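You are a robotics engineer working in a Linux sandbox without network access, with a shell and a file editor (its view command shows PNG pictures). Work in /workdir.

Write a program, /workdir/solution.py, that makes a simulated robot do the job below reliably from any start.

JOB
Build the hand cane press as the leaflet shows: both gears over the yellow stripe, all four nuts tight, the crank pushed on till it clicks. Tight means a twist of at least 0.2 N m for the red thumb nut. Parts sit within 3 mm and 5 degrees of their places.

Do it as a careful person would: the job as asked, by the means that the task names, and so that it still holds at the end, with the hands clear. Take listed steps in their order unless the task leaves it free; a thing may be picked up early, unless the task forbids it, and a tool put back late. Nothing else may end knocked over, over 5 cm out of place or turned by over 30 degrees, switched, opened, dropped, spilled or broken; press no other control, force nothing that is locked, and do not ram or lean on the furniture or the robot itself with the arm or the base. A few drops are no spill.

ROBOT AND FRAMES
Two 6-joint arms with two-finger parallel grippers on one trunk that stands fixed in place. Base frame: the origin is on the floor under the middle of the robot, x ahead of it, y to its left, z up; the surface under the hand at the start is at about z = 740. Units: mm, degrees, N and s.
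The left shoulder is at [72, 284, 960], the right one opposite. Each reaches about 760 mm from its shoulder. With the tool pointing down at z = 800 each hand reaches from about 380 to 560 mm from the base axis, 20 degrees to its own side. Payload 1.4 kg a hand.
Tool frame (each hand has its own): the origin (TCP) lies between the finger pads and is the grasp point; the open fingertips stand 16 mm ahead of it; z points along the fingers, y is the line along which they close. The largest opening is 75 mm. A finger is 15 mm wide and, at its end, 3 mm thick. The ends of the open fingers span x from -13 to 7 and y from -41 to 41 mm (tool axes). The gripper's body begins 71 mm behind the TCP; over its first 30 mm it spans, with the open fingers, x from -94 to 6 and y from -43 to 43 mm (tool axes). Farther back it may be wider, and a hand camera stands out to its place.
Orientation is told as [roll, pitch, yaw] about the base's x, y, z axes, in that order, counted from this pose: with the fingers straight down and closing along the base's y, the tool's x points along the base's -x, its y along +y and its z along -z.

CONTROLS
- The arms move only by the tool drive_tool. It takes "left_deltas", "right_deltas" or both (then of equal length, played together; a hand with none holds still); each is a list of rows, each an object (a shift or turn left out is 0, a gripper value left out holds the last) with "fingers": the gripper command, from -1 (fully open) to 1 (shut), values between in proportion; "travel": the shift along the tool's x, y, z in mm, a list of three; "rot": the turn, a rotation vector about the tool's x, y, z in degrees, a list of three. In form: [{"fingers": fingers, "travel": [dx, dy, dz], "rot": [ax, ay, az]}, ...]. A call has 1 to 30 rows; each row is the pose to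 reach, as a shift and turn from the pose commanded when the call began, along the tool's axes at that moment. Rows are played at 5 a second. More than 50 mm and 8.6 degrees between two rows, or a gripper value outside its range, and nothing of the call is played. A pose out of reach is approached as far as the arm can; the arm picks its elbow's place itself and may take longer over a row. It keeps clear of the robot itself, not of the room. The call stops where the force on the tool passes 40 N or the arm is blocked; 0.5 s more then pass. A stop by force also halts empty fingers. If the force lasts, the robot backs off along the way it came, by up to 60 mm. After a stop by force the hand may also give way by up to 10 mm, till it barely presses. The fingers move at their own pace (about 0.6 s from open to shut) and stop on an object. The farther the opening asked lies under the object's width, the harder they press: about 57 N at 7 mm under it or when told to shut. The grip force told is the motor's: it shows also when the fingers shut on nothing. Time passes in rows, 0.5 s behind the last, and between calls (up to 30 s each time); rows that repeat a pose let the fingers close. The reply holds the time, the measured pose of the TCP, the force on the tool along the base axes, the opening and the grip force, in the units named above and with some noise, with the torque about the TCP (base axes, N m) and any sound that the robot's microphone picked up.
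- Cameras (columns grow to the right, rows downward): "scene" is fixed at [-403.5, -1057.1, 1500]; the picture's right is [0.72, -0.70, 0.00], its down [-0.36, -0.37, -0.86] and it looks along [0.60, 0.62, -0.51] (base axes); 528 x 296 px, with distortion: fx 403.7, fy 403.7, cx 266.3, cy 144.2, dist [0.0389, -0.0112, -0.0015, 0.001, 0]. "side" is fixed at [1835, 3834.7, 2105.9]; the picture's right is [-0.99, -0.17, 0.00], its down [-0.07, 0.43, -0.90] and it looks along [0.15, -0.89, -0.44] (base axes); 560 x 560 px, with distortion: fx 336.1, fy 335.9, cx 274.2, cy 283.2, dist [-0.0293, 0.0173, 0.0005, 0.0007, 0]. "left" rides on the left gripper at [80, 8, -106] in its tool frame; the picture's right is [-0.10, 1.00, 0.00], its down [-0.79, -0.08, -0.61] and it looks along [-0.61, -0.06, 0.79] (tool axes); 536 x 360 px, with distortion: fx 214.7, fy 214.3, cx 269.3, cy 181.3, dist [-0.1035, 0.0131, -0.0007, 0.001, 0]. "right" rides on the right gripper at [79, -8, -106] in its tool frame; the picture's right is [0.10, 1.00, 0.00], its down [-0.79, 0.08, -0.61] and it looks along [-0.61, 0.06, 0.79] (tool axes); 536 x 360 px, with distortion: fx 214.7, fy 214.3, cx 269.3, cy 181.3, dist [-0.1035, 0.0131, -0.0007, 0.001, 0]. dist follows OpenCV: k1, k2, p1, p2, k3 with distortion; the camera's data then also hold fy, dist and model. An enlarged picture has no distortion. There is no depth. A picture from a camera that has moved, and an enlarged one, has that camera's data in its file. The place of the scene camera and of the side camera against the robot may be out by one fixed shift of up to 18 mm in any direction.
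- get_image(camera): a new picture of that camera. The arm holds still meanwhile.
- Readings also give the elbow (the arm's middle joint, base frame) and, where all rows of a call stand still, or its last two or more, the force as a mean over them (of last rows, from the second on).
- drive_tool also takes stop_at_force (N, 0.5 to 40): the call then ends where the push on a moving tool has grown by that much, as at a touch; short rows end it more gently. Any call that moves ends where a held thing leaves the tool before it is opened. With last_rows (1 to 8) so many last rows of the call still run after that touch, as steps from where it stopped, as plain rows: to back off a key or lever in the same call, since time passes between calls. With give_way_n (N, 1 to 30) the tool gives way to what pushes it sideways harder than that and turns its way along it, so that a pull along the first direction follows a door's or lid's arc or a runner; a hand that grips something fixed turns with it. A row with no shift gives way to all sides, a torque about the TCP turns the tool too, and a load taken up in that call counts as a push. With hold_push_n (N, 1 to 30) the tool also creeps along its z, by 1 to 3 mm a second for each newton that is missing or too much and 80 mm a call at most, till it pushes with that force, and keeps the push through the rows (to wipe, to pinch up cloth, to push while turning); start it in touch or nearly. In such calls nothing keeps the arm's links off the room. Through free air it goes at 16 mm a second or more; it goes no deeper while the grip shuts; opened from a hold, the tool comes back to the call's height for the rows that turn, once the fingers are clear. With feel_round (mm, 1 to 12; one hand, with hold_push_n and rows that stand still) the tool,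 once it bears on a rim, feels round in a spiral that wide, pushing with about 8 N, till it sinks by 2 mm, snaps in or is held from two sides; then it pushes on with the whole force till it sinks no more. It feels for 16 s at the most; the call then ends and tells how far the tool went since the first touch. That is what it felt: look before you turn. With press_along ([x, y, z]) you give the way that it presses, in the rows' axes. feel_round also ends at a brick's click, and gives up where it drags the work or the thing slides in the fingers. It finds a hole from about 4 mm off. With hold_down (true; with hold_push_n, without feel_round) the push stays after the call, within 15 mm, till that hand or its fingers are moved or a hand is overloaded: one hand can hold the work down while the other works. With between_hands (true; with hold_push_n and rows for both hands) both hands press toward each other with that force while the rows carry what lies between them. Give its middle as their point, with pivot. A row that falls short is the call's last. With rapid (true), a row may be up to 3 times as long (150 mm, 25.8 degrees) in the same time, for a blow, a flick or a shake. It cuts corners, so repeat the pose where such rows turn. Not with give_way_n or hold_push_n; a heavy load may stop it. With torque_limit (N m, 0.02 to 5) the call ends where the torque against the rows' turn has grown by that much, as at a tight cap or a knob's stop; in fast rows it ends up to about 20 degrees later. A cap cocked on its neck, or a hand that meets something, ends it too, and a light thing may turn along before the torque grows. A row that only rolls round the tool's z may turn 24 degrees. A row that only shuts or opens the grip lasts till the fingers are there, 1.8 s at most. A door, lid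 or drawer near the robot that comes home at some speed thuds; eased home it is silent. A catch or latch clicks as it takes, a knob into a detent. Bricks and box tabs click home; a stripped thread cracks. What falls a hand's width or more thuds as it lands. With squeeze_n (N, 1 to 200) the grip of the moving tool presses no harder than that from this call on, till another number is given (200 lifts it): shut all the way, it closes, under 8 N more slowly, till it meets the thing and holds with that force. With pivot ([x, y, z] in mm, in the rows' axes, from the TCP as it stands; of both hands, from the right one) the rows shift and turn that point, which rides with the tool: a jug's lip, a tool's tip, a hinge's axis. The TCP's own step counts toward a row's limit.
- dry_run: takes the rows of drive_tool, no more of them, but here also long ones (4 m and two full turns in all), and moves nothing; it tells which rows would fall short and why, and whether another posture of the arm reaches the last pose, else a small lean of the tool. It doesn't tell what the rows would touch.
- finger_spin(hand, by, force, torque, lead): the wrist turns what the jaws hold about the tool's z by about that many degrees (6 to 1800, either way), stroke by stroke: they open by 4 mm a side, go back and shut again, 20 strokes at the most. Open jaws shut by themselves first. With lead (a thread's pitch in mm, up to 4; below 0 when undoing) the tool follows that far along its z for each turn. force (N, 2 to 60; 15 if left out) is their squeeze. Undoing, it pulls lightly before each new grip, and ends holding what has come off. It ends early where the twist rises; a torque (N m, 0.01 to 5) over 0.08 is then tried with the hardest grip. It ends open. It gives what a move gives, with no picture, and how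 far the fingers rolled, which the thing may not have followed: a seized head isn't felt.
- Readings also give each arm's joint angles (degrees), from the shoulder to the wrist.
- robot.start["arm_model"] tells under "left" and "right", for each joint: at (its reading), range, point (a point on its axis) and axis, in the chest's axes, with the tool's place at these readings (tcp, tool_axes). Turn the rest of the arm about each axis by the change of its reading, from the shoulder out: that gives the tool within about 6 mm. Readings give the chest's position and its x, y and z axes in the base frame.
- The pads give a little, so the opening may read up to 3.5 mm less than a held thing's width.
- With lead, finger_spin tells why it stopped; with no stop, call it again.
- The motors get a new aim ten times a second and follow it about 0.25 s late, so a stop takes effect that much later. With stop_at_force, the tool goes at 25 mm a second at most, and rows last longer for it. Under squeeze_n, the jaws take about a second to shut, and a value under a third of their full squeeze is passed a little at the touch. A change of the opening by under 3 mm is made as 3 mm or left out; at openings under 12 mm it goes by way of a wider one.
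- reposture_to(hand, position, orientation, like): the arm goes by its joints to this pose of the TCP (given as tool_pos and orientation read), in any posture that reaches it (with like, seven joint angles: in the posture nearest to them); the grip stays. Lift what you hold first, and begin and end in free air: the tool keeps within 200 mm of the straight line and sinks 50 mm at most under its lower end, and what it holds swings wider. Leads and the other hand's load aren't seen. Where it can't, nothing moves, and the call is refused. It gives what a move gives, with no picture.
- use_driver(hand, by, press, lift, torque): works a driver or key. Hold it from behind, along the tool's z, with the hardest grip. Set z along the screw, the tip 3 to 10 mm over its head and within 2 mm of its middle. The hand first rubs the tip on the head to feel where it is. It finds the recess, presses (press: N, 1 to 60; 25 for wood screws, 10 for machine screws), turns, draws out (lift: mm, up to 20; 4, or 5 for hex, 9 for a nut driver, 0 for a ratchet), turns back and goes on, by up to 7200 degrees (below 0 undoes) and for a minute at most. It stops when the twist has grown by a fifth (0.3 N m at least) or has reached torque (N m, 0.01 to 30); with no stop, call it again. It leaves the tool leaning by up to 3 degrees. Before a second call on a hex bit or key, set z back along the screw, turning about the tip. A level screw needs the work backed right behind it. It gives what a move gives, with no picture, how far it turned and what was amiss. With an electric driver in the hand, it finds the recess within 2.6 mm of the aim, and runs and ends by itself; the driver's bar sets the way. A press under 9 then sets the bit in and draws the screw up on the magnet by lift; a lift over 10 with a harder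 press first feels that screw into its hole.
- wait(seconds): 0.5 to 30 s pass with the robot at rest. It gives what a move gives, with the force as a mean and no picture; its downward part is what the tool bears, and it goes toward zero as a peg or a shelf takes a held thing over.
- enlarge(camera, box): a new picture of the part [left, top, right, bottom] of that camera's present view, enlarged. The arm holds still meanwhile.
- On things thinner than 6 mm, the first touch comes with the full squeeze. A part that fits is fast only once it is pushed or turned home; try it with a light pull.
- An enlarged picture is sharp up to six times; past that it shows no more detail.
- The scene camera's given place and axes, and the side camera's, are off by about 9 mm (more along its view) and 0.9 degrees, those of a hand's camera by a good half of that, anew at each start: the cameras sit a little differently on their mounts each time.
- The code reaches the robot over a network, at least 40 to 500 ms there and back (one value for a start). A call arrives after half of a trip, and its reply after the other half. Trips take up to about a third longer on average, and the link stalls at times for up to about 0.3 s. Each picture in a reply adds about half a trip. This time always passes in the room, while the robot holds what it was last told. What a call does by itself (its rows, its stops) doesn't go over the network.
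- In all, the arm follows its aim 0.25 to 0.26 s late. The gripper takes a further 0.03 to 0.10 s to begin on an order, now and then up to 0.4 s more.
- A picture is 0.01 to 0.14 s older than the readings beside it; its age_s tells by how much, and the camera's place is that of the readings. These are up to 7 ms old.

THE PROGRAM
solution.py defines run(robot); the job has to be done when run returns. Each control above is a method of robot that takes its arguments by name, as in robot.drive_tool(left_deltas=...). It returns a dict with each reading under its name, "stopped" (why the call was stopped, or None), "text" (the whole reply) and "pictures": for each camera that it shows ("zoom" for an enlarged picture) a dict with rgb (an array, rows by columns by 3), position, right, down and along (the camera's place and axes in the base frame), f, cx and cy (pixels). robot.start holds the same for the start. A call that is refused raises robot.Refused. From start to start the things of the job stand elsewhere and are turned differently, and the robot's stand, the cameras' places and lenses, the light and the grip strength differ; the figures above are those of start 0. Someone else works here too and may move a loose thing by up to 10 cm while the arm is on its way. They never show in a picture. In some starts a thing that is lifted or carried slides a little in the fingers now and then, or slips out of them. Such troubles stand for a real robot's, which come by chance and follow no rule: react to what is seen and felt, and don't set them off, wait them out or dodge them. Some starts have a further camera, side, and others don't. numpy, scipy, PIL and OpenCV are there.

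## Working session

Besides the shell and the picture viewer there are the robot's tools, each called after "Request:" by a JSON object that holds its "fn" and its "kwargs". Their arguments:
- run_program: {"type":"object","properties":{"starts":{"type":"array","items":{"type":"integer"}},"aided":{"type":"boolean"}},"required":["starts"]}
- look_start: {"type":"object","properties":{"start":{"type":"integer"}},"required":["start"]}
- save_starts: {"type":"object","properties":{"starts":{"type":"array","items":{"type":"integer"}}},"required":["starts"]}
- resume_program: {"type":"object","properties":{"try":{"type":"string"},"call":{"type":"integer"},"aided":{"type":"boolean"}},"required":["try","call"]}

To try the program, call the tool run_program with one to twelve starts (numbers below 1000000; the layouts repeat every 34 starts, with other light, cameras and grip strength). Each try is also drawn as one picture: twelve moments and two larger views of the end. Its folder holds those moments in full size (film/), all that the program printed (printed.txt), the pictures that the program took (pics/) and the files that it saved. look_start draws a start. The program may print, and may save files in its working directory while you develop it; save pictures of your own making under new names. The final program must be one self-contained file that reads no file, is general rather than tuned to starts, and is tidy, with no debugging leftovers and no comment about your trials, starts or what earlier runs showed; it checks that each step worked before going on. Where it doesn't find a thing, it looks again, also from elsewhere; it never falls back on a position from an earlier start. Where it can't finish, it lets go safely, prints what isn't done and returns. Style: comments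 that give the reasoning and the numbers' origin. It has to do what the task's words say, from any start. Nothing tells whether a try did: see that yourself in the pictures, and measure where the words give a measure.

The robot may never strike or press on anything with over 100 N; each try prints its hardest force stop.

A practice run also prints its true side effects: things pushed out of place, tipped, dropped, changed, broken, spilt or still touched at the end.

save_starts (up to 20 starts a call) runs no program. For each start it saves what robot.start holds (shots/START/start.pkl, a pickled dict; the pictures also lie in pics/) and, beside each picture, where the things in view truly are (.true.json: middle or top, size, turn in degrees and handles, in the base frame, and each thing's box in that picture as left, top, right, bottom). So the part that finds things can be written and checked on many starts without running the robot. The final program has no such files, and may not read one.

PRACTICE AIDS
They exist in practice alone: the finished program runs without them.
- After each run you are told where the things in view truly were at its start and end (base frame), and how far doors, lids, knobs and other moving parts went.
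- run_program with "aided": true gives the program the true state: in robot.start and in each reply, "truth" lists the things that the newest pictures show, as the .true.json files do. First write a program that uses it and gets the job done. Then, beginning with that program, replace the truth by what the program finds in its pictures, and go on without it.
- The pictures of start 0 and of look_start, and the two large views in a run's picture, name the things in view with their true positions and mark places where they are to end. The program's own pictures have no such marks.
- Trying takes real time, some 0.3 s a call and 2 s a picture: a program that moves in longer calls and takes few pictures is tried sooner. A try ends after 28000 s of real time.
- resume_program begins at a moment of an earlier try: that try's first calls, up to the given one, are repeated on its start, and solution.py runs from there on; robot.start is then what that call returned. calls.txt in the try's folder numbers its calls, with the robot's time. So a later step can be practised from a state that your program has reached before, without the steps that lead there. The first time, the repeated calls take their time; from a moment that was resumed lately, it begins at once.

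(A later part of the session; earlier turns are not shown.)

```bash
cd /workdir; cat src/00_head.py src/10_geom.py src/60_hand.py
```

```text
import contextlib
import itertools

import cv2
import numpy as np
from scipy.optimize import least_squares
from scipy.spatial import ConvexHull
from scipy.spatial.transform import Rotation

cv2.setNumThreads(1)

# ----------------------------------------------------------------------------
# Rigid motions: 4 x 4 matrices, in mm and degrees
# ----------------------------------------------------------------------------
UP = np.array([0.0, 0.0, 1.0])


def pose(place=(0, 0, 0), axes=None):
    T = np.eye(4)
    T[:3, 3] = place
    if axes is not None:
        T[:3, :3] = axes
    return T


def rot(axis, degrees):
    """Turn matrix about 'x', 'y' or 'z'; an array of angles gives a stack of them."""
    a = np.radians(degrees)
    k = 'xyz'.index(axis)
    i, j = (k + 1) % 3, (k + 2) % 3
    R = np.zeros(np.shape(a) + (3, 3))
    R[..., k, k] = 1
    R[..., i, i] = R[..., j, j] = np.cos(a)
    R[..., j, i] = np.sin(a)
    R[..., i, j] = -np.sin(a)
    return R


def turn(axis, degrees):
    T = np.tile(np.eye(4), np.shape(degrees) + (1, 1))
    T[..., :3, :3] = rot(axis, degrees)
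    return T


def shift(x=0.0, y=0.0, z=0.0):
    return pose((x, y, z))


def from_rotvec(w):
    return cv2.Rodrigues(np.radians(np.asarray(w, float)))[0]


def rotvec(R):
    return Rotation.from_matrix(R).as_rotvec(degrees=True)


def inv(T):
    R = T[:3, :3].T
    return pose(-R @ T[:3, 3], R)


def apply(T, points):
    return np.asarray(points) @ T[:3, :3].T + T[:3, 3]


def norm(v):
    return np.sqrt(np.einsum('...i,...i', v, v))


def unit(v):
    return v / np.maximum(norm(v), 1e-9)[..., None]


def nudge(T, step):
    """T shifted by step[:3] and turned about its own origin by step[3:], both in outer axes."""
    return pose(T[:3, 3] + step[:3], from_rotvec(step[3:]) @ T[:3, :3])


def gap(A, B):
    """The step that nudges A on to B."""
    return np.r_[B[:3, 3] - A[:3, 3], rotvec(B[:3, :3] @ A[:3, :3].T)]


def line(A, B, mm, degrees):
    """Poses from after A up to B, at most mm and degrees apart."""
    step = gap(A, B)
    n = int(max(1, np.ceil(norm(step[:3]) / mm), np.ceil(norm(step[3:]) / degrees)))
    return [nudge(A, step * k / n) for k in range(1, n + 1)]


def angle(a, b):
    return np.degrees(np.arccos(np.clip(np.sum(unit(a) * unit(b), axis=-1), -1, 1)))


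def least_turn(a, b):
    """The smallest turn that takes direction a to direction b."""
    return from_rotvec(unit(np.cross(a, b)) * angle(a, b))


# ----------------------------------------------------------------------------
# One arm with its gripper and camera. All poses here are true ones, as far as
# they are known; the motors' readings differ from them by self.error(q).
# ----------------------------------------------------------------------------
WIDEST = 75.0
# How far each joint's aim has to lead before friction lets it move, in degrees (from the readings).
DEADBAND = np.array([0.3, 0.8, 0.65, 0.6, 0.55, 0.55])
# Shaking the aim to and fro, less each row, leaves the joints in the middle of their dead bands.
# The signs make the joints' effects on the tool partly cancel.
SHAKE = DEADBAND * (1, 1, -1, -1, 1, 1)
FADING = (2.5, -2.2, 1.9, -1.6, 1.3, -1.0, 0.7, 0.0)
GIVE = np.degrees(1 / np.array([80, 80, 80, 10, 10, 10.0]))      # degrees that a joint yields for each N m
FINGER_SHAPES = [Shape([p * (1, s, 1) for p in finger_pieces(0)], pitch=30) for s in (1, -1)]
BODY_SHAPE = Shape([box((-94, 8), (-45, 45), (-101, -65))], pitch=30)


class Mishap(Exception):
    """A try has gone wrong, but another may work."""


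class Hand:
    def __init__(self, robot, name):
        self.robot, self.name, self.side, self.reply = robot, name, SIDES[name], robot.start
        self.optics = robot.start['pictures'][name]
        self.told_mount = inv(self.read_pose()) @ camera_pose(self.optics)
        self.mount = self.told_mount        # the camera in tool axes
        self.gains = np.ones(3)             # the camera's colour correction
        self.offsets = np.zeros(6)          # true joint angles less read ones
        self.bias = np.zeros(6)             # what the aims must lead by at rest, beyond the load's share
        self.weight = 0.0                   # of the load, in N
        self.push = np.zeros(3)             # the force that the load is to press with, in N
        self.command = self.read_pose()
        self.read_q = joints(self.side, self.command)
        self.stopped, self.clicked = None, False
        self.mate = None                    # the other hand
        self.part, self.held = None, None   # what it carries, and that part's pose in tool axes
        self.width = 0.0                    # the opening when it took that part
        self.slipped_at = None              # where it was when a part last slipped
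        self.retreat = []                   # tool poses that lead out of the press, the last one first

    # -- state ---------------------------------------------------------------
    def reading(self, key):
        return np.array(self.reply[f'{self.name}_{key}'], float)

    def read_pose(self):
        axes = Rotation.from_euler('xyz', self.reading('orientation'), degrees=True).as_matrix()
        return pose(self.reading('tool_pos'), axes @ TOOL_DOWN)

    def error(self, q):
        return self.offsets + sag(q)

    def slack(self, tools):
        """Degrees to the nearest joint limit at each tool pose. The elbow swings fast near full reach: it counts a third."""
        q = joints(self.side, tools)
        q -= self.error(q)
        return np.minimum((q - LOWEST) / (1, 1, 3, 1, 1, 1), HIGHEST - q).min(-1)

    @property
    def q(self):
        return self.read_q + self.error(self.read_q)

    def droop(self, q):
        """How far the motors' aim has to lie beyond posture q to bear the load and to push there.

        The joints are soft, so this pushes straight where an aim beyond the work would bend the wrist.
        """
        force = self.weight * UP + self.push
        if not force.any():
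            return self.bias
        point = 14 * UP if self.part is None else self.held[:3, 3]      # the fingertips, or the load's middle
        return self.bias + GIVE * np.degrees(levers(self.side, q, point) @ force / 1000)

    @property
    def tool(self):
        return forward(self.side, self.q)

    @property
    def opening(self):
        return float(self.reading('opening'))

    def note(self, reply, command):
        self.reply, self.command = reply, command
        self.read_q = joints(self.side, self.read_pose())

    def take(self, reply, command):
        self.note(reply, command)
        self.clicked |= any(sound in reply['text'].partition('heard:')[2] for sound in ('click', 'snap'))
        self.stopped = reply['stopped'] or 'out of reach' in reply['text']
        if self.stopped:      # that moves the commands of both arms, by amounts that the reply doesn't tell
            self.mate.reply = reply
            self.mate.resync()
            self.resync()

    # -- motion --------------------------------------------------------------
    def aim_for(self, q):
        """What the motors are told for a true posture."""
        return np.clip(q - self.error(q) + self.droop(q), LOWEST + (-20, -20, -4, 0.5, 0.5, 0.5), HIGHEST + (20, 5, 5, -0.5, -0.5, -0.5))

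    def rows(self, aims, opening=None):
        """drive_tool rows for a list of joint aims, and the command that they end at."""
        poses = forward(self.side, np.array([self.aim_for(q) for q in aims]))
        rows = [{'travel': D[:3, 3].tolist(), 'rot': rotvec(D[:3, :3]).tolist()} for D in inv(self.command) @ poses]
        if opening is not None:
            for row in rows:
                row['fingers'] = float(np.clip(1 - 2 * opening / WIDEST, -1, 1))
        return rows, poses[-1]

    def spaced(self, aims, rapid=False):
        """The aims with more put in between where a row would be too long for drive_tool."""
        last, longer = joints(self.side, self.command), 3 if rapid else 1
        last, out = last + self.error(last) - self.droop(last), []
        for q in aims:
            for n in itertools.count(1):
                steps = np.linspace(last, q, n + 1)
                T = forward(self.side, np.array([self.aim_for(s) for s in steps]))
                if norm(np.diff(T[:, :3, 3], axis=0)).max() < 46 * longer and max(
                        norm(rotvec(a[:3, :3].T @ b[:3, :3])) for a, b in zip(T, T[1:])) < 7.9 * longer:
                    break
            out += list(steps[1:])
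            last = q
        return out

    def play(self, aims, opening=None, **options):
        """Plays joint aims, one a row. False if the robot stopped on the way."""
        aims = self.spaced(aims, options.get('rapid'))
        for i in range(0, len(aims), 30):
            rows, command = self.rows(aims[i:i + 30], opening)
            self.take(self.robot.drive_tool(**{self.name + '_deltas': rows}, **options), command)
            if self.part and (self.opening < self.width - 2.5 or 'left the tool' in str(self.stopped)):
                self.slipped_at, self.width = self.tool[:3, 3], self.opening
                raise Mishap(f'the {self.part.kind.name} slipped')
            if self.stopped:
                return False
        return True

    def led(self, path):
        """Aims for a path of joint angles: each joint that has to move is led by its dead band."""
        aims, stuck = [], self.q
        for q in path:
            moves = np.abs(q - stuck) > 0.12
            aims.append(q + DEADBAND * np.sign(q - stuck) * moves)
            stuck = np.where(moves, q, stuck)
        return aims

    def straight(self, start, end, mm=25, degrees=5):
        return joints(self.side, np.array(line(start, end, mm, degrees)))

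    def glide(self, T, mm=25, opening=None, **options):
        return self.play(self.led(self.straight(self.tool, T, mm)), opening, **options)

    def back_out(self):
        """Leaves the press the way it came. False if it is held back."""
        corners, self.retreat, self.push = [self.tool] + self.retreat[::-1], [], np.zeros(3)
        if len(corners) > 1:
            self.play(self.led(np.vstack([self.straight(a, b, 8) for a, b in zip(corners, corners[1:])])))
        return norm(gap(self.tool, corners[-1])[:3]) < 18

    def settle(self, T, within=1.0, tries=3, fading=FADING):
        """Brings the tool to rest at T by the readings, as near as friction allows. Returns the distance left."""
        q = joints(self.side, T)
        for _ in range(tries):
            if norm(gap(self.tool, T)[:3]) < within or not self.play([q + k * SHAKE for k in fading]):
                break
            self.bias = np.clip(self.bias + 0.45 * (q - self.q), -1.8, 1.8)
        return norm(gap(self.tool, T)[:3])

    def rattle(self, T, push, shakes=(1.5, -1.5, 1.5, -1.5, 0)):
        """Aims at T, pushes (N) and shakes: the joints don't stick, and what it holds finds a hole 2 mm off."""
        self.push = push
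        self.play([joints(self.side, T) + k * SHAKE for k in shakes])
        self.push = np.zeros(3)

    def relax(self):
        """Aims where the arm stands, so that it no longer pushes or carries anything."""
        self.push, self.weight = np.zeros(3), 0.0
        self.play([self.q] * 2)

    @staticmethod
    def squared(held, planned):
        """A part's pose in the hand once the pads have centred it and turned it square to them."""
        R = least_turn(held[:3, :3] @ planned[1, :3], Y_AXIS) @ held[:3, :3]
        pinched = inv(planned)[:3, 3]
        return pose(apply(held, pinched) * (1, 0, 1) - R @ pinched, R)

    def touches(self, shape, held):
        """Whether both pads would bear on a part that lay so in the hand."""
        pads = [box((-12, -6, 0, 6), [side * self.opening / 2], (-6, 0, 5, 10, 15)) for side in (1, -1)]
        return all(shape.distance(apply(inv(held), pad)).min() < 2.5 for pad in pads)

    def grip(self, opening, squeeze=200):
        """Moves the fingers alone; such a row lasts till they are there. A squeeze of 200 N is no limit."""
        row = {'fingers': float(np.clip(1 - 2 * opening / WIDEST, -1, 1))}
        self.take(self.robot.drive_tool(**{self.name + '_deltas': [row]}, squeeze_n=squeeze), self.command)

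    def resync(self):
        """Gives the arm an absolute aim where it stands, so that the command is known again."""
        T = self.read_pose()
        angles = Rotation.from_matrix(T[:3, :3] @ TOOL_DOWN).as_euler('xyz', degrees=True)
        self.note(self.reply, T)
        with contextlib.suppress(self.robot.Refused):
            self.note(self.robot.reposture_to(hand=self.name, position=T[:3, 3].tolist(), orientation=angles.tolist(),
                                              like=self.reading('joint angles').tolist()), T)

    # -- sight ---------------------------------------------------------------
    def screens(self, tool, grown=1.0):
        half = self.opening / 2
        return [(FINGER_SHAPES[0], tool @ shift(y=half), grown), (FINGER_SHAPES[1], tool @ shift(y=-half), grown),
                (BODY_SHAPE, tool, 3.0)]

    def look(self, points=None, margin=15):
        """An enlarged picture round the points with so many mm to spare, or of the whole view."""
        size = np.array(self.optics['rgb'].shape[1::-1])
        low, high = np.zeros(2), size
        if points is not None:
            X = apply(inv(self.tool @ self.mount), np.atleast_2d(points))
            depth = np.maximum(X[:, 2:], 40)
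            x = np.clip(np.vstack([(X[:, :2] + s * margin) / depth for s in (-1, 1)]), -1.5, 1.5)
            r2, (k1, k2) = np.sum(x * x, axis=1, keepdims=True), self.optics['dist'][:2]
            u = x * (1 + k1 * r2 + k2 * r2 ** 2) * self.optics['f'] + (self.optics['cx'], self.optics['cy'])
            low, high = np.clip(u.min(0), 0, size), np.clip(u.max(0), 0, size)
            half = np.maximum((high - low) / 2, (45, 30))      # six times enlarged is the most that is sharp
            middle = np.clip((low + high) / 2, half, size - half)
            low, high = middle - half, middle + half
        data = self.robot.enlarge(camera=self.name, box=[int(round(v)) for v in (*low, *high)])['pictures']['zoom']
        # The picture's own camera pose is fresher than the last reply's readings.
        self.read_q = joints(self.side, camera_pose(data) @ inv(self.told_mount))
        tool = self.tool
        return Picture(data, tool @ self.mount, self.screens(tool), self.gains)

    def find_mount(self):
        """Learns where the camera truly sits on the hand from where it sees the fingers."""
        fingers = Shape(mirrored(finger_pieces(self.opening), 'y'))
        tool = self.tool
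        picture = self.look(apply(tool, fingers.corners[fingers.corners[:, 2] > -50]), 8)
        picture.screens = [(BODY_SHAPE, tool, 3.0)]
        # The mounts are off by some 5 mm and half a degree.
        T, score, _ = fit(picture, fingers, tool, springs(4, 0.5), (24, 16, 10, 6, 4), 'dark', most=600)
        self.mount = inv(T) @ picture.camera
        return score


def drive_both(hands, aims, openings=(None, None), **options):
    """Plays a list of aims for each hand together; the shorter list waits at its end."""
    aims = [hand.spaced(a) for hand, a in zip(hands, aims)]
    count = max(len(a) for a in aims)
    aims = [a + a[-1:] * (count - len(a)) for a in aims]
    for i in range(0, count, 30):
        calls = [hand.rows(a[i:i + 30], o) for hand, a, o in zip(hands, aims, openings)]
        reply = hands[0].robot.drive_tool(**{h.name + '_deltas': rows for h, (rows, _) in zip(hands, calls)}, **options)
        hands[0].note(reply, calls[0][1])
        hands[1].take(reply, calls[1][1])
        if hands[1].stopped:
            return False
    return True
```

```bash
cd /workdir; cat src/92_handle.py src/70_kinds.py
```

```text
# ----------------------------------------------------------------------------
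# Taking parts up and putting them down
# ----------------------------------------------------------------------------
class Handler(Bench):
    def relocate(self, picture, part, thorough):
        """Corrects a loose part's pose by a picture; False if it isn't there."""
        kind, screens = part.kind, self.world.screens(part)
        if not picture.shows(part.middle[None])[0] and not thorough:
            return False
        # From another posture the arm's errors shift things by up to 15 mm.
        T = guesses(picture, kind.shape, kind.colour, part.pose[None], 15 / kind.shape.radius, 1, 0.06)[0]
        ray = T[:3, 3] - picture.eye
        T[:3, 3] -= ray * self.world.hovering(kind, T) / ray[2]
        stiffness = springs((10, 10, 3), 6 if kind.leans else (0.6, 0.6, 6))
        starts = [T, part.pose] + [T @ shift(x=x) for x in (-6, 6) if kind in ROLLERS]
        score, share, T = best_fit(picture, kind, starts if thorough else [T], stiffness, 4, screens)
        if thorough and score < GOOD_FIT and kind not in ROLLERS:
            other = recognise(picture, kind, picture.project(part.middle)[0], screens)[1]
            rival = (0,) if other is None else best_fit(picture, kind, [other], springs(3, 3), 2, screens)
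            if rival[0] > score + 0.03 and rival[1] > 0.3:
                score, share, T = rival
        if score < FAIR_FIT + 0.06 * (not thorough) or share < 0.3:
            # Behind its neighbours it can't be checked; the fingers will tell.
            return thorough and outline_likeness(picture, kind, part.pose, screens)[1] < 0.4
        part.rise = self.world.hovering(kind, T)
        part.pose = shift(z=-part.rise) @ T
        return True

    def inspect(self, hand, part):
        """A close look at a part and its neighbours. If the part has gone, it is struck off."""
        world = self.world
        near = [p for p in world.parts if p is not part and not p.fitted and p.kind not in ROLLERS
                and norm(p.middle - part.middle) < 45 + p.kind.shape.radius + min(part.kind.shape.radius, 30)]
        if near:
            picture = hand.look(np.vstack([apply(p.pose, p.kind.shape.probes) for p in near]), 15)
            for other in near:
                self.relocate(picture, other, False)
        if self.relocate(hand.look(apply(part.pose, part.kind.shape.probes), 24), part, True):
            return True
        world.parts.remove(part)
        self.search(part.middle)
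        return False

    def search(self, point):
        """Looks for missing parts round a point, first with the hand that is nearer."""
        side = 1 if point[1] > 0 else -1
        for hand, turned in ((self.hands[side], 0), (self.hands[side], 30 * side), (self.hands[-side], 0)):
            picture = self.overview(hand, point, turned, margin=170)
            if picture is not None and self.note_parts([picture]):
                return True
        return False

    def take(self, part, side, onward):
        """Picks a part up. onward: what each grip, on each twin, will cost later. Returns the grip and twin."""
        hand, kind, world = self.hands[side], part.kind, self.world
        later = onward.min(1) + kind.grip_costs
        for looks in range(4):
            costs, tools, spans = world.pick_costs(side, part, later)
            costs += later[:, None]
            if looks:
                costs += (3 - np.einsum('ijkl,kl->ij', tools[..., :3, :3], hand.tool[:3, :3])) * 4      # rather stay as it is
            if costs.min() == np.inf:
                return None
            i, j = np.unravel_index(costs.argmin(), costs.shape)
            tool, step = tools[i, j], gap(hand.tool, lifted(tools[i, j], HOVER))
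            openings = np.minimum(spans[i, j] + 2 * PLAY + np.arange(0, 45, 2), WIDEST)
            if looks and norm(step[:3]) < 25 and norm(step[3:]) < 20 or looks == 3:
                break
            # The wider the fingers stand, the more the camera sees.
            clear = world.clearance(side, np.tile(lifted(tool, HOVER), (len(openings), 1, 1)), openings, world.solids())
            if not self.travel(hand, joints(side, lifted(tool, HOVER)), openings[(clear + openings / 100).argmax()]):
                return world.missed.append((side, tool))
            if not self.inspect(hand, part):
                return None
        # The fingers go down halfway between the part and its neighbours.
        clear = world.clearance(side, np.tile(tool, (8, 1, 1)), openings[:8], world.solids(part))
        opening = openings[np.minimum(clear + 1.5, (openings[:8] - spans[i, j]) / 2).argmax()]
        tool, seen = shift(z=part.rise) @ tool, shift(z=part.rise) @ part.pose
        hand.glide(lifted(tool, HOVER), opening=opening)
        down = hand.glide(tool, 10) and hand.settle(tool, 2.5, 3) < (7 if kind in ROLLERS else 4.5)
        if down:
            hand.grip(0)
        if not down or not -5 < hand.opening - kind.widths[i] < 4.5:
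            hand.grip(opening)
            hand.glide(lifted(hand.tool, HOVER), 10)
            return world.missed.append((side, tool))
        j = onward[i].argmin()
        hand.part, hand.width, hand.weight, hand.slipped_at = part, hand.opening, kind.weight, part.middle
        hand.held = inv(hand.tool) @ seen @ kind.twins[costs[i].argmin()] @ inv(kind.twins[j])
        hand.held = hand.squared(hand.held, inv(kind.grips[i, j]))
        above = shift(z=HOVER) @ hand.tool
        if not hand.glide(above, 12):      # at full reach, a roller's weight may make the arm lag so far that it stops
            hand.glide(above, 6)
        self.check_hold(hand, mm=3)
        return i, j

    def check_hold(self, hand, press=None, mm=1.0):
        """Looks how the part lies in the fingers, expecting it within so many mm. False if it doesn't show there."""
        kind, held = hand.part.kind, hand.held
        picture = hand.look(apply(hand.tool @ held, kind.shape.probes), 8)
        tool, screens = hand.tool, self.world.screens(hand.part, press)

        def fitted(starts, mm):
            # The pads fix it across them; along them it may slide and swing.
            stiffness = springs((mm, 0.7, mm), 2 * mm if kind is NUT else (1.5, 2 * mm, 1.5), tool[:3, :3])
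            score, share, T = best_fit(picture, kind, starts, stiffness, 2 + mm, screens)
            return score * (share > 0.2 and hand.touches(kind.shape, inv(tool) @ T)), T

        score, found = fitted([tool @ held], mm)
        if score < GOOD_FIT and outline_likeness(picture, kind, tool @ held, screens)[1] > 0.3:
            swings = np.arange(-5, 6) * (4 if kind.shape.radius > 45 else 8)
            swung = np.array([tool @ shift(z=z) @ turn('y', a) @ held for a in swings for z in (0, 6, 12)])
            starts = guesses(picture, kind.shape, kind.colour, swung, 8 / kind.shape.radius, 3, 0.05)
            starts = [tool @ shift(y=-(inv(tool) @ T @ inv(held))[1, 3]) @ inv(tool) @ T for T in starts]
            for rival, other in [fitted([T], 3) for T in starts + [tool @ shift(x=x) @ held for x in (-5, 0, 5)]]:
                if rival - 0.05 > score:
                    score, found = rival - 0.05, other
        if score > 0.45:
            if kind is NUT:      # how its ribs stand is of no account
                found[:3, :3] = least_turn(tool[:3, :3] @ held[:3, 2], found[:3, 2]) @ tool[:3, :3] @ held[:3, :3]
            hand.held = inv(tool) @ found
        return score > 0.45

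    def let_go(self, hand, play=PLAY):
        hand.relax()
        hand.grip(min(hand.width + 2 + 2 * play, WIDEST))
        hand.part = None

    def put_down(self, hand, T):
        """Sets the held part on the table at pose T."""
        part = hand.part
        if not self.travel(hand, joints(hand.side, shift(z=HOVER) @ T @ inv(hand.held))):
            raise Mishap('the arm was stopped on its way')
        self.check_hold(hand)
        tool = T @ inv(hand.held)
        hand.glide(shift(z=3) @ tool, 10)
        hand.weight = 0.0
        hand.glide(shift(z=-3) @ tool)      # a little too low, so that it surely rests
        part.pose = shift(z=-self.world.hovering(part.kind, hand.tool @ hand.held)) @ hand.tool @ hand.held
        self.let_go(hand)
        hand.glide(lifted(tool, HOVER), 12)

    def empty_hands(self):
        """After a mishap: puts down what a hand still holds, and looks for what it has lost."""
        world = self.world
        for side, hand in self.hands.items():
            if not hand.back_out() and hand.part:      # the part is stuck in the press
                hand.relax()
                hand.part.pose = hand.tool @ hand.held
                self.let_go(hand, 3)
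                hand.glide(hand.tool @ shift(z=-50), 10)
            part = hand.part
            if part and (self.check_hold(hand) or hand.opening > 4):
                poses, costs = world.resting_places(part.kind, world.solids(part))
                poses, costs = np.vstack([[part.pose], *poses]), np.r_[0, costs.ravel()]      # or back where it lay
                if part.kind in ROLLERS:      # anywhere but in its cradles it might roll off the table
                    poses, costs = poses[:1], costs[:1]
                poses = (poses[:, None] @ part.kind.twins).reshape(-1, 4, 4)
                tools = poses @ inv(hand.held)
                costs = np.repeat(costs, len(part.kind.twins)) + world.reach_costs(side, tools, TABLE_Z - 20)
                best = np.argsort(costs)[:300]
                costs = costs[best] - world.clearance(side, tools[best], hand.opening + 2 * PLAY, world.solids(part))
                if costs.min() == np.inf:
                    raise Unfinished(f'there is nowhere to put the {part.kind.name} down')
                self.put_down(hand, poses[best[costs.argmin()]])
            elif part:
                hand.part, hand.weight = None, 0.0
                world.parts.remove(part)
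                self.search(np.r_[hand.slipped_at[:2], TABLE_Z + BOARD])

    def move(self, part, ends, keep_out=(), worth=np.inf):
        """Carries a part to a spot from which it is better taken; False if there is no way to that costs less than worth."""
        starts = {side: self.world.pick_costs(side, part)[0] for side in self.hands}
        stop = self.world.stopover(part, starts, ends, keep_out)
        if stop is None or stop[0] > worth:
            return False
        _, side, T, there = stop
        if self.take(part, side, there):
            self.put_down(self.hands[side], T)
        return True

    def unblock(self, part, ends):
        """Moves away a neighbour that keeps the hands from a part. ends gives a kind's grip costs for fitting."""
        world = self.world
        near = [p for p in world.parts if p is not part and not p.fitted and p.kind not in ROLLERS
                and norm(p.middle - part.middle) < p.kind.shape.radius + part.kind.shape.radius + 50]
        near.sort(key=lambda p: min(world.pick_costs(side, part, without=p)[0].min() for side in self.hands))
        room_for_it = (Shape([box((-60, 60), (-60, 60), (-30, 30))], pitch=40), pose(part.middle))
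        return any(self.move(p, ends(p.kind), [room_for_it]) for p in near)

    # -- drawing the frame near --------------------------------------------------
    def draw_near(self, ends, within=15):
        """Slides the frame along the lane between the boards, to where both hands can reach into it."""
        world, bench = self.world, self.stands[0]
        ways = np.arange(0, 261, 5)
        middles = apply(bench, ways[:, None] * -Y_AXIS)
        way = ways[(middles[:, 0] > 427) & (world.ground.within(world.ground.table, middles) > 70)].max(initial=0)
        goal, lane = bench @ shift(y=-way), Shape([box((-108, 108), (-88 - way, 0), (0, 50))], pitch=40)
        if norm(gap(world.press, goal)[:3]) < within:
            return
        for _ in range(10):
            blocking = [p for p in world.parts if not p.fitted
                        and lane.distance(apply(inv(bench) @ p.pose, p.kind.shape.corners)).min() < 0]
            if not any(self.move(p, ends(p.kind, goal), [(lane, bench), (FRAME, goal)]) for p in blocking):
                break
        for splay in (12, 18, 15):
            self.drag(goal, splay)
            self.review_frame()
            if norm(gap(world.press, goal)[:3]) < within:
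                break

    def review_frame(self):
        """Finds out where the frame stands after it has moved."""
        self.stands.append(self.world.press)
        if not any([self.view_frame(hand, *view) for hand in self.hands.values() for view in ((20, 50, 0), (60, 45, 0))]):
            raise Unfinished('the press frame was lost from sight')

    def drag(self, goal, splay):
        """Each hand pinches a pier, the low pillar at the front of a cheek, and they draw the frame to the goal.

        The hands point inward by splay degrees, or they would be too close to each other.
        """
        world, start, hands = self.world, self.world.press, list(self.hands.values())
        grips, stands = [], np.array([start, *line(start, goal, 30, 5)])
        for hand in hands:
            across = rot('z', -hand.side * splay) @ X_AXIS
            options = np.array([T for T, _, _ in pinches((-hand.side * CHEEK_X, -60, 62), across, -UP, 15, range(20, 71, 5), [0])])
            tools = stands[:, None] @ options
            costs = strain(hand.slack(tools)).max(0) + tightness(world.clearance(hand.side, tools[0], 42, world.solids()))
            if costs.min() == np.inf:
                return
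            grips.append(options[costs.argmin()])
        arrived = []
        for hand, grip in zip(hands, grips):
            self.arch(hand, joints(hand.side, start @ grip @ shift(z=-60)), 50)
            picture = hand.look(apply(start, FRAME.probes))
            seen, score = self.fit_frame(picture, start, 6, (16, 10, 6, 4))
            arrived.append(score > 0.45 and hand.glide(seen @ grip, 12, 42) and hand.settle(seen @ grip, 4, 2) < 6)
        if all(arrived):
            for hand in hands:
                hand.grip(0)
            self.pull(hands, goal)
        drive_both(hands, [[hand.q] * 3 for hand in hands], (44, 44))
        drive_both(hands, [hand.led(hand.straight(hand.tool, shift(z=30) @ hand.tool @ shift(z=-50), 15)) for hand in hands])

    def pull(self, hands, goal):
        aim = self.world.press
        grips = [inv(aim) @ hand.tool for hand in hands]
        pinched, leads = np.array([grip[:3, 3] for grip in grips]), np.zeros((2, 3))
        for _ in range(int(norm(gap(aim, goal)[:3]) / 12) + 10):
            # The arms give some 25 mm before the frame slides, so each aim leads by what its hand has lagged.
            # Across the lane they share one lead, so that they don't work against each other.
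            lags = apply(inv(aim), [hand.tool[:3, 3] for hand in hands]) - pinched
            lags[:, 0], lags[:, 2] = lags[:, 0].mean(), 0
            if np.allclose(aim, goal) and norm(lags).max() < 4 or norm(leads).max() > 55:
                break
            leads, aim = leads - 0.6 * lags, line(aim, goal, 12, 2)[0]
            if not drive_both(hands, [[joints(hand.side, aim @ shift(*lead) @ grip)] for hand, grip, lead in zip(hands, grips, leads)]):
                break
        # The arms must stop pulling before the fingers open, or they would spring away.
        drive_both(hands, [[hand.q] * 2 for hand in hands])
        tools = np.array([hand.tool[:3, 3] for hand in hands])
        across, before = tools[1] - tools[0], pinched[1] - pinched[0]
        R = rot('z', np.degrees(np.arctan2(across[1], across[0]) - np.arctan2(before[1], before[0])))
        self.world.press = pose(np.r_[(tools.mean(0) - R @ pinched.mean(0))[:2], TABLE_Z], R)


# ----------------------------------------------------------------------------
# The kinds of part: how they look, how they may lie, and how to hold them
# ----------------------------------------------------------------------------
X_AXIS, Y_AXIS = np.eye(3)[:2]
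HALF_TURN = [np.eye(4), turn('z', 180)]
ANY_SIDE_UP = HALF_TURN + [turn('x', 180), turn('y', 180)]


def all_round(axis):
    return [turn(axis, a) for a in range(0, 360, 15)]


class Kind:
    """weight: in N. sure: a likeness that only a true fit reaches. twins: the turns that leave the part as it was.
    ups: its directions that point up when it rests flat."""

    def __init__(self, name, count, weight, shape, colour, sure, twins, ups, leans=True):
        self.name, self.count, self.weight, self.shape, self.colour = name, count, weight, shape, colour
        self.sure, self.twins, self.leans = sure, np.array(twins), leans
        self.rests = [least_turn(np.array(up) + 1e-6, UP) for up in ups]
        self.flat = self.distinct([rot('z', a) @ R for R in self.rests for a in range(0, 360, 6)], 4)
        self.tilted = None

    def distinct(self, turns, degrees):
        """Thins out a list of turns, so that no two, twins counted, lie closer than so many degrees."""
        kept = turns[0][None]
        for R in turns[1:]:
            traces = (R @ self.twins[:, :3, :3]).reshape(-1, 9) @ kept.reshape(-1, 9).T
            if traces.max() < 1 + 2 * np.cos(np.radians(degrees + 7.5 * (len(self.twins) > 4))):
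                kept = np.concatenate([kept, R[None]])
        return kept

    def any_way(self):
        """Turns that cover all the ways in which it might lean."""
        if self.tilted is None:
            slim = self.shape.radius > 45      # a long part leans by little, but its heading matters more
            leans = [rot('x', a) @ rot('y', b) for a in (-16, 0, 16) for b in (-8, 0, 8)]
            turns = ([R @ lean for R in self.flat for lean in leans] if slim else
                     list(Rotation.random(3000, random_state=0).as_matrix()))
            self.tilted = self.distinct(turns, 6 if slim else 15)
        return self.tilted

    def lowest(self, R):
        """The height of its lowest point above its origin, for a turn or a stack of them."""
        return (R[..., 2, :] @ self.shape.corners.T).min(-1)


PAN = Kind('pan', 1, 0.6, pan_shape(), 'grey', 0.73, HALF_TURN, [UP, Y_AXIS])
STRAINER = Kind('strainer', 1, 0.5, strainer_shape(), 'grey', 0.74, HALF_TURN, [UP], False)
BRASS = Kind('brass block', 2, 1.7, block_shape(13.8, 1, 0), 'brass', 0.68, HALF_TURN, [UP, -UP, X_AXIS, Y_AXIS])
WHITE = Kind('white block', 2, 0.5, block_shape(26.8, 1, 1), 'white', 0.69, ANY_SIDE_UP, [UP, X_AXIS, Y_AXIS])
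BLACK = Kind('black block', 2, 0.3, block_shape(12.8, 0, 1), 'dark', 0.72, HALF_TURN, [UP, -UP, X_AXIS, Y_AXIS])
SHORT = Kind('short roller', 1, 5.0, roller_shape(78), 'grey or dark', 0.6, all_round('x'), [UP], False)
LONG = Kind('long roller', 1, 5.3, roller_shape(103), 'grey or dark', 0.6, all_round('x'), [UP], False)
BRIDGE = Kind('bridge', 2, 0.7, bridge_shape(), 'grey', 0.74, ANY_SIDE_UP, [UP, X_AXIS], False)
NUT = Kind('nut', 4, 0.2, nut_shape(), 'red', 0.72, all_round('z'), [UP, -UP, X_AXIS])
FEED = Kind('feed plate', 1, 0.3, feed_shape(), 'yellow', 0.62, HALF_TURN, [UP, -UP, Y_AXIS])
CRANK = Kind('crank', 1, 1.0, crank_shape(), 'green or red', 0.58, [np.eye(4)], [X_AXIS, Y_AXIS, -Y_AXIS])
# How many to look for, the plainest to see first. Both rollers are sought as short ones and told apart later.
SOUGHT = {kind: kind.count + (kind is SHORT) for kind in (FEED, CRANK, NUT, BRASS, SHORT, PAN, STRAINER, WHITE, BRIDGE, BLACK)}
ROLLERS, BLOCKS, PLATES = (SHORT, LONG), (BRASS, WHITE, BLACK), (PAN, STRAINER, BRIDGE, FEED)
FRAME = frame_shape()
```

```bash
cd /workdir; cat src/40_models.py src/80_grips.py
```

```text
# ----------------------------------------------------------------------------
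# The kit. Sizes were measured in enlarged pictures of the parts.
# Press axes: origin under the middle of the base, x along the rollers to the
# crank, y away from the feed side, z up. Each part's axes are those of the
# press when it is in its place, with the origin in its middle.
# ----------------------------------------------------------------------------
TABLE_Z = 740.0
BOARD = 8.0           # thickness of the two boards that the parts lie on
CRADLE = 4.7          # a roller's cradles hold its gear this high above the board
CHEEK_X = 64.0        # middle of a cheek
STUD_Y, STUD_TOP, POST_TOP = 30.0, 181.5, 153.0
PIN_Y, PIN_TOP, PIER_TOP = -59.2, 103.7, 86.9
FLOOR_TOP, WALL_TOP = 14.4, 43.5


def face_circle(axis, place, radius, middle, facing, sides=16):
    return prism(axis, [place], circle(radius, middle, sides)), np.eye(3)['xyz'.index(axis)] * facing


def frame_shape():
    x = (CHEEK_X - 7.7, CHEEK_X + 7.7)
    post = prism('x', x, [(16.3, WALL_TOP), (41.7, WALL_TOP), (41.7, POST_TOP), (20.3, POST_TOP), (16.3, POST_TOP - 4)])
    stud = lathe('z', [(POST_TOP, 3.7), (STUD_TOP - 0.7, 3.7), (STUD_TOP, 3.2)], (CHEEK_X, STUD_Y), 16)
    pin = lathe('z', [(PIER_TOP, 3.7), (PIN_TOP - 3.9, 3.7), (PIN_TOP, 2)], (CHEEK_X, PIN_Y), 16)
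    wall = prism('x', x, [(-71.9, FLOOR_TOP), (72.4, FLOOR_TOP), (57.8, WALL_TOP), (-71.9, WALL_TOP)])
    pier = box(x, (-71.9, -41.7), (WALL_TOP, PIER_TOP))
    gusset = prism('x', x, [(41.7, WALL_TOP), (57.8, WALL_TOP), (41.7, 88.9)])
    cheek = mirrored([post, stud], 'y') + [pin, wall, pier, gusset]
    rails = mirrored([box((-30.4, 30.4), (28.2, 34), (FLOOR_TOP, 16.8))], 'y')
    stripe = prism('z', [FLOOR_TOP], [(-96.2, -75), (-77.6, -75), (-77.6, 75), (-96.2, 75)])
    shape = Shape(mirrored(cheek, 'x') + rails + [box((-99.3, 99.3), (-77.5, 77.5), (2.3, FLOOR_TOP))], [(stripe, UP)], 3.0)
    x, y, z = shape.points.T
    shape.plain = (z < np.where(y < -50, PIER_TOP, POST_TOP) + 0.1) & (x > -75)      # not steel, not the stripe
    return shape


def block_shape(half, saddle_up, saddle_down):
    """A web between the posts with a flange on each face, and half-round saddles for the shafts."""
    a = np.radians([0, 22.5, 45, 67.5, 90])
    ys, depths = [*(7.5 * np.sin(a)), 15.3], [*(7.5 * np.cos(a)), 0]
    slices = [prism('x', (-12.6, 12.6), [(ys[k], z) for k in (i, i + 1) for z in
                                        (half - saddle_up * depths[k], saddle_down * depths[k] - half)])
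              for i in range(5)]
    return Shape(mirrored(slices + mirrored([box((8.7, 12.6), (15.3, 19.9), (-half, half))], 'x'), 'y'), pitch=1.0)


def bridge_shape():
    """Its long edges say nothing of where it ends, so the holes get many samples."""
    holes = [face_circle('z', 6.8 * s, 5, (0, STUD_Y * t), s, 40) for s in (1, -1) for t in (1, -1)]
    return Shape([box((-11, 11), (-43.9, 43.9), (-6.8, 6.8))], holes, 2.2, shiny=True)


def nut_shape():
    """A red body with twelve ribs on a brass boss. Its distance is told from its size, so the ribs count."""
    rib = np.array([(12.2, -3.27), (13.5, 0), (12.2, 3.27)])
    ribs = [prism('z', (-4, 8), np.vstack([rib, -rib])) @ rot('z', a) for a in range(0, 180, 30)]
    shape = Shape(ribs + [lathe('z', [(-8, 7.8), (-4, 7.8)], sides=24)], [face_circle('z', 8 * s, 4.1, (0, 0), s) for s in (1, -1)], 1.0)
    shape.plain = shape.points[:, 2] > -4.1
    shape.sharp &= np.abs(shape.tangents[:, 2]) < 0.5      # the ribs are shaded as if round
    return shape


def feed_shape():
    holes = [face_circle('z', z, 5, (CHEEK_X * t, 0), s) for s, z in ((1, -7.4), (-1, -12)) for t in (1, -1)]
    fins = mirrored([box((18.1, 23.8), (-15.3, 15.3), (-7.4, 11.3))], 'x')
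    return Shape([box((-74, 74), (-15.3, 15.3), (-12, -7.4))] + fins, holes, 1.5)


def pan_shape():
    def wall(low, high):
        return np.array([(*p, -13.3) for p in low] + [(*p, 13.3) for p in high])
    side = wall(itertools.product((-52.8, 52.8), (26.2, 27.3)), itertools.product((-54, 54), (27.3, 28.4)))
    end = wall(itertools.product((51.7, 52.8), (-27.3, 27.3)), itertools.product((52.9, 54), (-28.4, 28.4)))
    return Shape(mirrored([side], 'y') + mirrored([end], 'x') + [box((-52.8, 52.8), (-27.3, 27.3), (-13.3, -12))], pitch=1.5, shiny=True)


def strainer_shape():
    feet = mirrored(mirrored([box((38, 42), (14, 18), (-10.5, -3.5))], 'x'), 'y')
    return Shape([box((-49, 49), (-24, 24), (-3.5, -2)), box((-20, 20), (-1.5, 1.5), (-2, 10.6))] + feet, pitch=1.5)


def roller_shape(end):
    """The gear's teeth and the body's flutes show as smooth outlines of about these radii."""
    return Shape([lathe('x', [(-92, 27.3), (-80, 27.3)], sides=32), lathe('x', [(-50.3, 24.3), (50.3, 24.3)], sides=32),
                  lathe('x', [(-94, 6.7), (end - 1, 6.7), (end, 6)], sides=16)])


def crank_shape():
    """The origin is the mouth of the socket; the arm hangs down."""
    end = (0, -73.3)
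    return Shape([lathe('x', [(0, 11.7), (1, 12.7), (23.3, 12.7), (24.3, 11.7)], sides=24),
                  box((1.6, 7.3), (-7.8, 7.8), (end[1], 0)), lathe('x', [(1.3, 10.2), (8.2, 10.2)], end),
                  lathe('x', [(8.2, 7.8), (22, 10.2), (56.2, 10.2), (58.9, 6)], end)],
                 [face_circle('x', 0, 8.4, (0, 0), -1)], 1.5)


# One finger in tool axes, from its inner face: z, lowest x, highest x, thickness at these two, set-back.
FINGER = np.array([(13.3, -5.1, 6.1, 1.0, 2.5, 0), (3.7, -14.2, 6.2, 1.1, 4.2, 0), (-13.7, -28.4, 6.7, 5.5, 7.2, 0.7),
                   (-32.7, -44.1, 7.2, 12.1, 14.7, 1.8), (-50.7, -64.5, 6.3, 21.5, 23.4, 1.5), (-64.7, -95, 6.9, 25.6, 28, 0.9)])


def finger_pieces(opening):
    cuts = [np.array([(lo, back, z), (hi, back, z), (hi, t_hi, z), (lo, t_lo, z)]) + (0, opening / 2, 0)
            for z, lo, hi, t_lo, t_hi, back in FINGER]
    return [np.vstack(cuts[i:i + 2]) for i in range(len(cuts) - 1)]


# ----------------------------------------------------------------------------
# The room that a hand takes up, the grips on each kind of part, and the parts' places
# ----------------------------------------------------------------------------
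PLAY = 5.0        # room between each open finger and the part
AMPLE = 8.0       # more clearance than this makes no difference


def hand_samples():
    """Points on one finger, and on the rest of the hand, each with the margin it needs as a fourth column."""
    tip = prism('z', [16], [(-6, 0), (6, 0), (6, 3), (-6, 3)])      # the fingertips stand 16 mm ahead of the TCP
    first, *others = finger_pieces(0)
    end, root = Shape([np.vstack([tip, first]), others[0]], pitch=4), Shape(others[1:], pitch=9)
    finger = [np.vstack([s.points[s.sharp], s.skin]) for s in (end, root)]
    finger = np.vstack([np.c_[p, np.full(len(p), margin)] for p, margin in zip(finger, (0.5, 1.5))])
    body = Shape([box((-91, 4), (-40, 40), (-98, -70))], pitch=9)
    rack = box(np.linspace(-91, 3, 12), np.linspace(-36, 36, 9), [-69])      # close enough together to meet a stud
    rest = [(np.vstack([body.points, body.skin, rack]), 5), (lathe('z', [(z, 22) for z in range(-110, -200, -15)], (-44, 0), 10), 12),
            (np.linspace((-20, 0, -124), (80, 0, -116), 12), 8), ([(86, y, -114) for y in (-8, 8)], 14)]      # wrist, camera
    return finger, np.vstack([np.c_[p, np.full(len(p), margin)] for p, margin in rest])


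FINGER_SAMPLES, BODY_SAMPLES = hand_samples()
HAND_SAMPLES = np.vstack([FINGER_SAMPLES, FINGER_SAMPLES * (1, -1, 1, 1), BODY_SAMPLES]).astype(np.float32)
HAND_OPENS = np.repeat(np.float32([0.5, -0.5, 0]), [len(FINGER_SAMPLES), len(FINGER_SAMPLES), len(BODY_SAMPLES)])
# A few of its outermost points, for a quick test against the table.
HAND_CORNERS = np.insert(np.vstack([prism('y', (-5, 5), [(7, 17), (-7, 17), (-15.5, 4), (96, -114)]),
                                    box((-96, 8), (-44, 44), (-102, -66))]), 3, 1, axis=1)


def hand_points(tools, openings):
    tools = np.asarray(tools, np.float32)
    points = HAND_SAMPLES[:, :3] @ tools[:, :3, :3].transpose(0, 2, 1) + tools[:, None, :3, 3]
    return points + (np.float32(openings).reshape(-1, 1) * HAND_OPENS)[..., None] * tools[:, None, :3, 1]


def room(points, margins, solids):
    """For each row of points, the least distance to the solids less the points' margins, at most AMPLE."""
    out = np.full(len(points), AMPLE)
    reach = AMPLE + margins
    for shape, T in solids:
        corners = apply(T, shape.probes)
        rows, columns = np.nonzero(points[..., 2] - reach < corners[:, 2].max())
        near = points[rows, columns]
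        for k in (0, 1):
            keep = np.abs(near[:, k] - corners[:, k].mean()) < np.ptp(corners[:, k]) / 2 + reach[columns]
            rows, columns, near = rows[keep], columns[keep], near[keep]
        for i in range(0, len(rows), 20000):
            part = slice(i, i + 20000)
            np.minimum.at(out, rows[part], shape.distance(apply(inv(T), near[part])) - margins[columns[part]])
    return out


def pinches(point, across, down, width, angles, backs, cost=0.0):
    """Grips that close along across, at point. The fingers point along down, turned about across by each
    of the angles; the TCP stays so many mm (backs) short of the point. Each is (tool pose, width, cost)."""
    for a, (rank, back), side in itertools.product(angles, enumerate(backs), (1, -1)):
        y, z = side * np.array(across), from_rotvec(np.array(across) * a) @ down
        yield pose(point - back * z, np.array([np.cross(y, z), y, z]).T), width, cost + 0.6 * rank


def give_grips(kind, *families):
    """Keeps the grips that differ and in which only the pads touch the part. kind.grips[i, j] is grip i on twin j."""
    tools, widths, costs = [np.array(a) for a in zip(*itertools.chain(*families))]
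    free = room(hand_points(tools, widths + 4), HAND_SAMPLES[:, 3], [(kind.shape, np.eye(4))]) > 0
    kept = []
    for i in np.flatnonzero(free):
        if not kept or np.abs((kind.twins @ tools[i])[:, None] - tools[kept]).max((2, 3)).min() > 0.01:
            kept.append(i)
    kind.grips, kind.widths, kind.grip_costs = kind.twins @ tools[kept][:, None], widths[kept], costs[kept]


def block_grips(half):
    """Across the faces, as it goes between the posts; or across a flange, to stand it up.

    To tip it over, the hand leans one way for taking it and the other way for setting it down; with
    its body toward the table, it can lean by little more than 35 degrees.
    """
    return (pinches((0, 0, half - 10), X_AXIS, -UP, 25, range(-180, 180, 10), (2, 6, 10, 14)),
            pinches((10.6, 0, half - 13.8), Y_AXIS, -X_AXIS, 40, range(-105, 106, 15), (0, 4), 2),
            *[pinches((9, 0, z), Y_AXIS, -X_AXIS, 40, np.arange(-65, 66, 5), (4, 8), 3) for z in (half - 6, 6 - half)])


def roller_grips():
    """Across the body. The gear draws the centre of weight some 10 mm its way."""
    return [pinches((x, 0, 0), Y_AXIS, -UP, 49, range(-50, 51, 10), (2,), ((x + 10) / 25) ** 2) for x in range(-40, 41, 10)]


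for block, half in ((BRASS, 13.8), (WHITE, 26.8), (BLACK, 12.8)):
    give_grips(block, *block_grips(half))
for roller in ROLLERS:
    give_grips(roller, *roller_grips())
give_grips(NUT, pinches((0, 0, 3), Y_AXIS, -UP, 26, range(-180, 180, 10), (6, 8)))
give_grips(BRIDGE, *[pinches((0, y, 3), X_AXIS, -UP, 22, range(-70, 71, 10), (6, 8.5, 11), y / 10) for y in (0, 15)])
give_grips(FEED, pinches((0, 0, 3), X_AXIS, -UP, 48, range(-70, 71, 10), (5, 7.5)),
           pinches((21, 0, 0), Y_AXIS, -UP, 31, range(-180, 180, 15), (3, 6), 2))
give_grips(PAN, *[pinches((x, 0, 2), Y_AXIS, -UP, 56, range(-50, 51, 10), (5, 8), (x / 35) ** 2) for x in range(0, 45, 4)],
           pinches((53.3, 0, 6), X_AXIS, -UP, 1.1, range(-60, 61, 10), (6, 9), 3))
give_grips(STRAINER, pinches((0, 0, 7), X_AXIS, -UP, 40, range(-60, 61, 10), (8.5, 11)),
           pinches((0, 0, 7), Y_AXIS, -UP, 3, range(-50, 51, 10), (8.5, 11), 1))
give_grips(CRANK, *[pinches((x, 0, 0), rot('x', a) @ Y_AXIS, -X_AXIS, 25, range(-120, 121, 15), [back], x / 3 - 5)
                    for a in range(0, 180, 30) for x, back in ((15, 4), (18, 6), (19, 9))],
           pinches((12, 0, 0), X_AXIS, -UP, 24, range(-150, 151, 15), (3, 6), 3),
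           *[pinches((36, 0, -73), a, -X_AXIS, 20, range(-135, 136, 15), (5, 8), 4) for a in (Y_AXIS, UP)])


class Place:
    """Where a part belongs, in press axes. way: the offsets from there along which it comes in, the farthest
    first; the hand looks and corrects at those listed in stations. drop: how far it may slide down by itself.
    lean: by how many degrees it is tipped about x at each offset, and spin: by how many for good."""

    def __init__(self, kind, where, way, stations, drop=0.0, lean=(), spin=0):
        self.kind, self.pose, self.stations, self.drop = kind, pose(where, rot('x', spin)), stations, drop
        self.way = [pose(np.add(where, offset), rot('x', spin + a)) for offset, a in itertools.zip_longest(way, lean, fillvalue=0)]
        self.part, self.done = None, False


def from_above(kind, where, mouths, drop=0.0):
    """mouths: the heights of its underside at which to look; it starts clear of the studs."""
    foot = where[2] + kind.lowest(np.eye(3))
    return Place(kind, where, [(0, 0, z - foot) for z in (STUD_TOP + 22, *mouths)], range(1, len(mouths) + 1), drop)


def leaflet():
    """The leaflet's steps in their order, each a list of places. The heights stack up from the parts' sizes."""
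    sides, mouth = (CHEEK_X, -CHEEK_X), POST_TOP + 6
    return [[Place(PAN, (0, 0, FLOOR_TOP + 13.6), [(0, -85, 156), (0, 0, 152), (0, 0, 75), (0, 0, 14)], [1, 2], 3, (12, 12))],
            [from_above(STRAINER, (0, 0, FLOOR_TOP + 14), (mouth + 4, FLOOR_TOP + 35, FLOOR_TOP + 8), 3)],
            [from_above(BRASS, (x, 0, WALL_TOP + 15), (mouth,), 60) for x in sides],
            [from_above(SHORT, (0, 0, WALL_TOP + 29.5), (mouth, WALL_TOP + 32), 3)],
            [from_above(WHITE, (x, 0, WALL_TOP + 56), (mouth,), 30) for x in sides],
            [from_above(LONG, (0, 0, WALL_TOP + 83), (mouth, WALL_TOP + 86), 3)],
            [from_above(BLACK, (x, 0, WALL_TOP + 96), (mouth,), 22) for x in sides],
            [from_above(BRIDGE, (x, 0, POST_TOP + 7.5), (STUD_TOP + 5,), 3) for x in sides],
            [from_above(NUT, (x, y, POST_TOP + 22), (STUD_TOP + 4,)) for y in (STUD_Y, -STUD_Y) for x in sides],
            [Place(FEED, (0, PIN_Y, PIER_TOP + 12.5), [(0, -35, 110), (0, -35, 30), (0, -2, 23)], [2], 3)],
            # The roller turns, so one of these will do for the crank; best with its arm hanging down.
            [Place(CRANK, (86, 0, WALL_TOP + 83), [(45, 0, 40), (45, 0, 0), (23, 0, 0)], [2], spin=a) for a in range(-90, 121, 30)]]
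```

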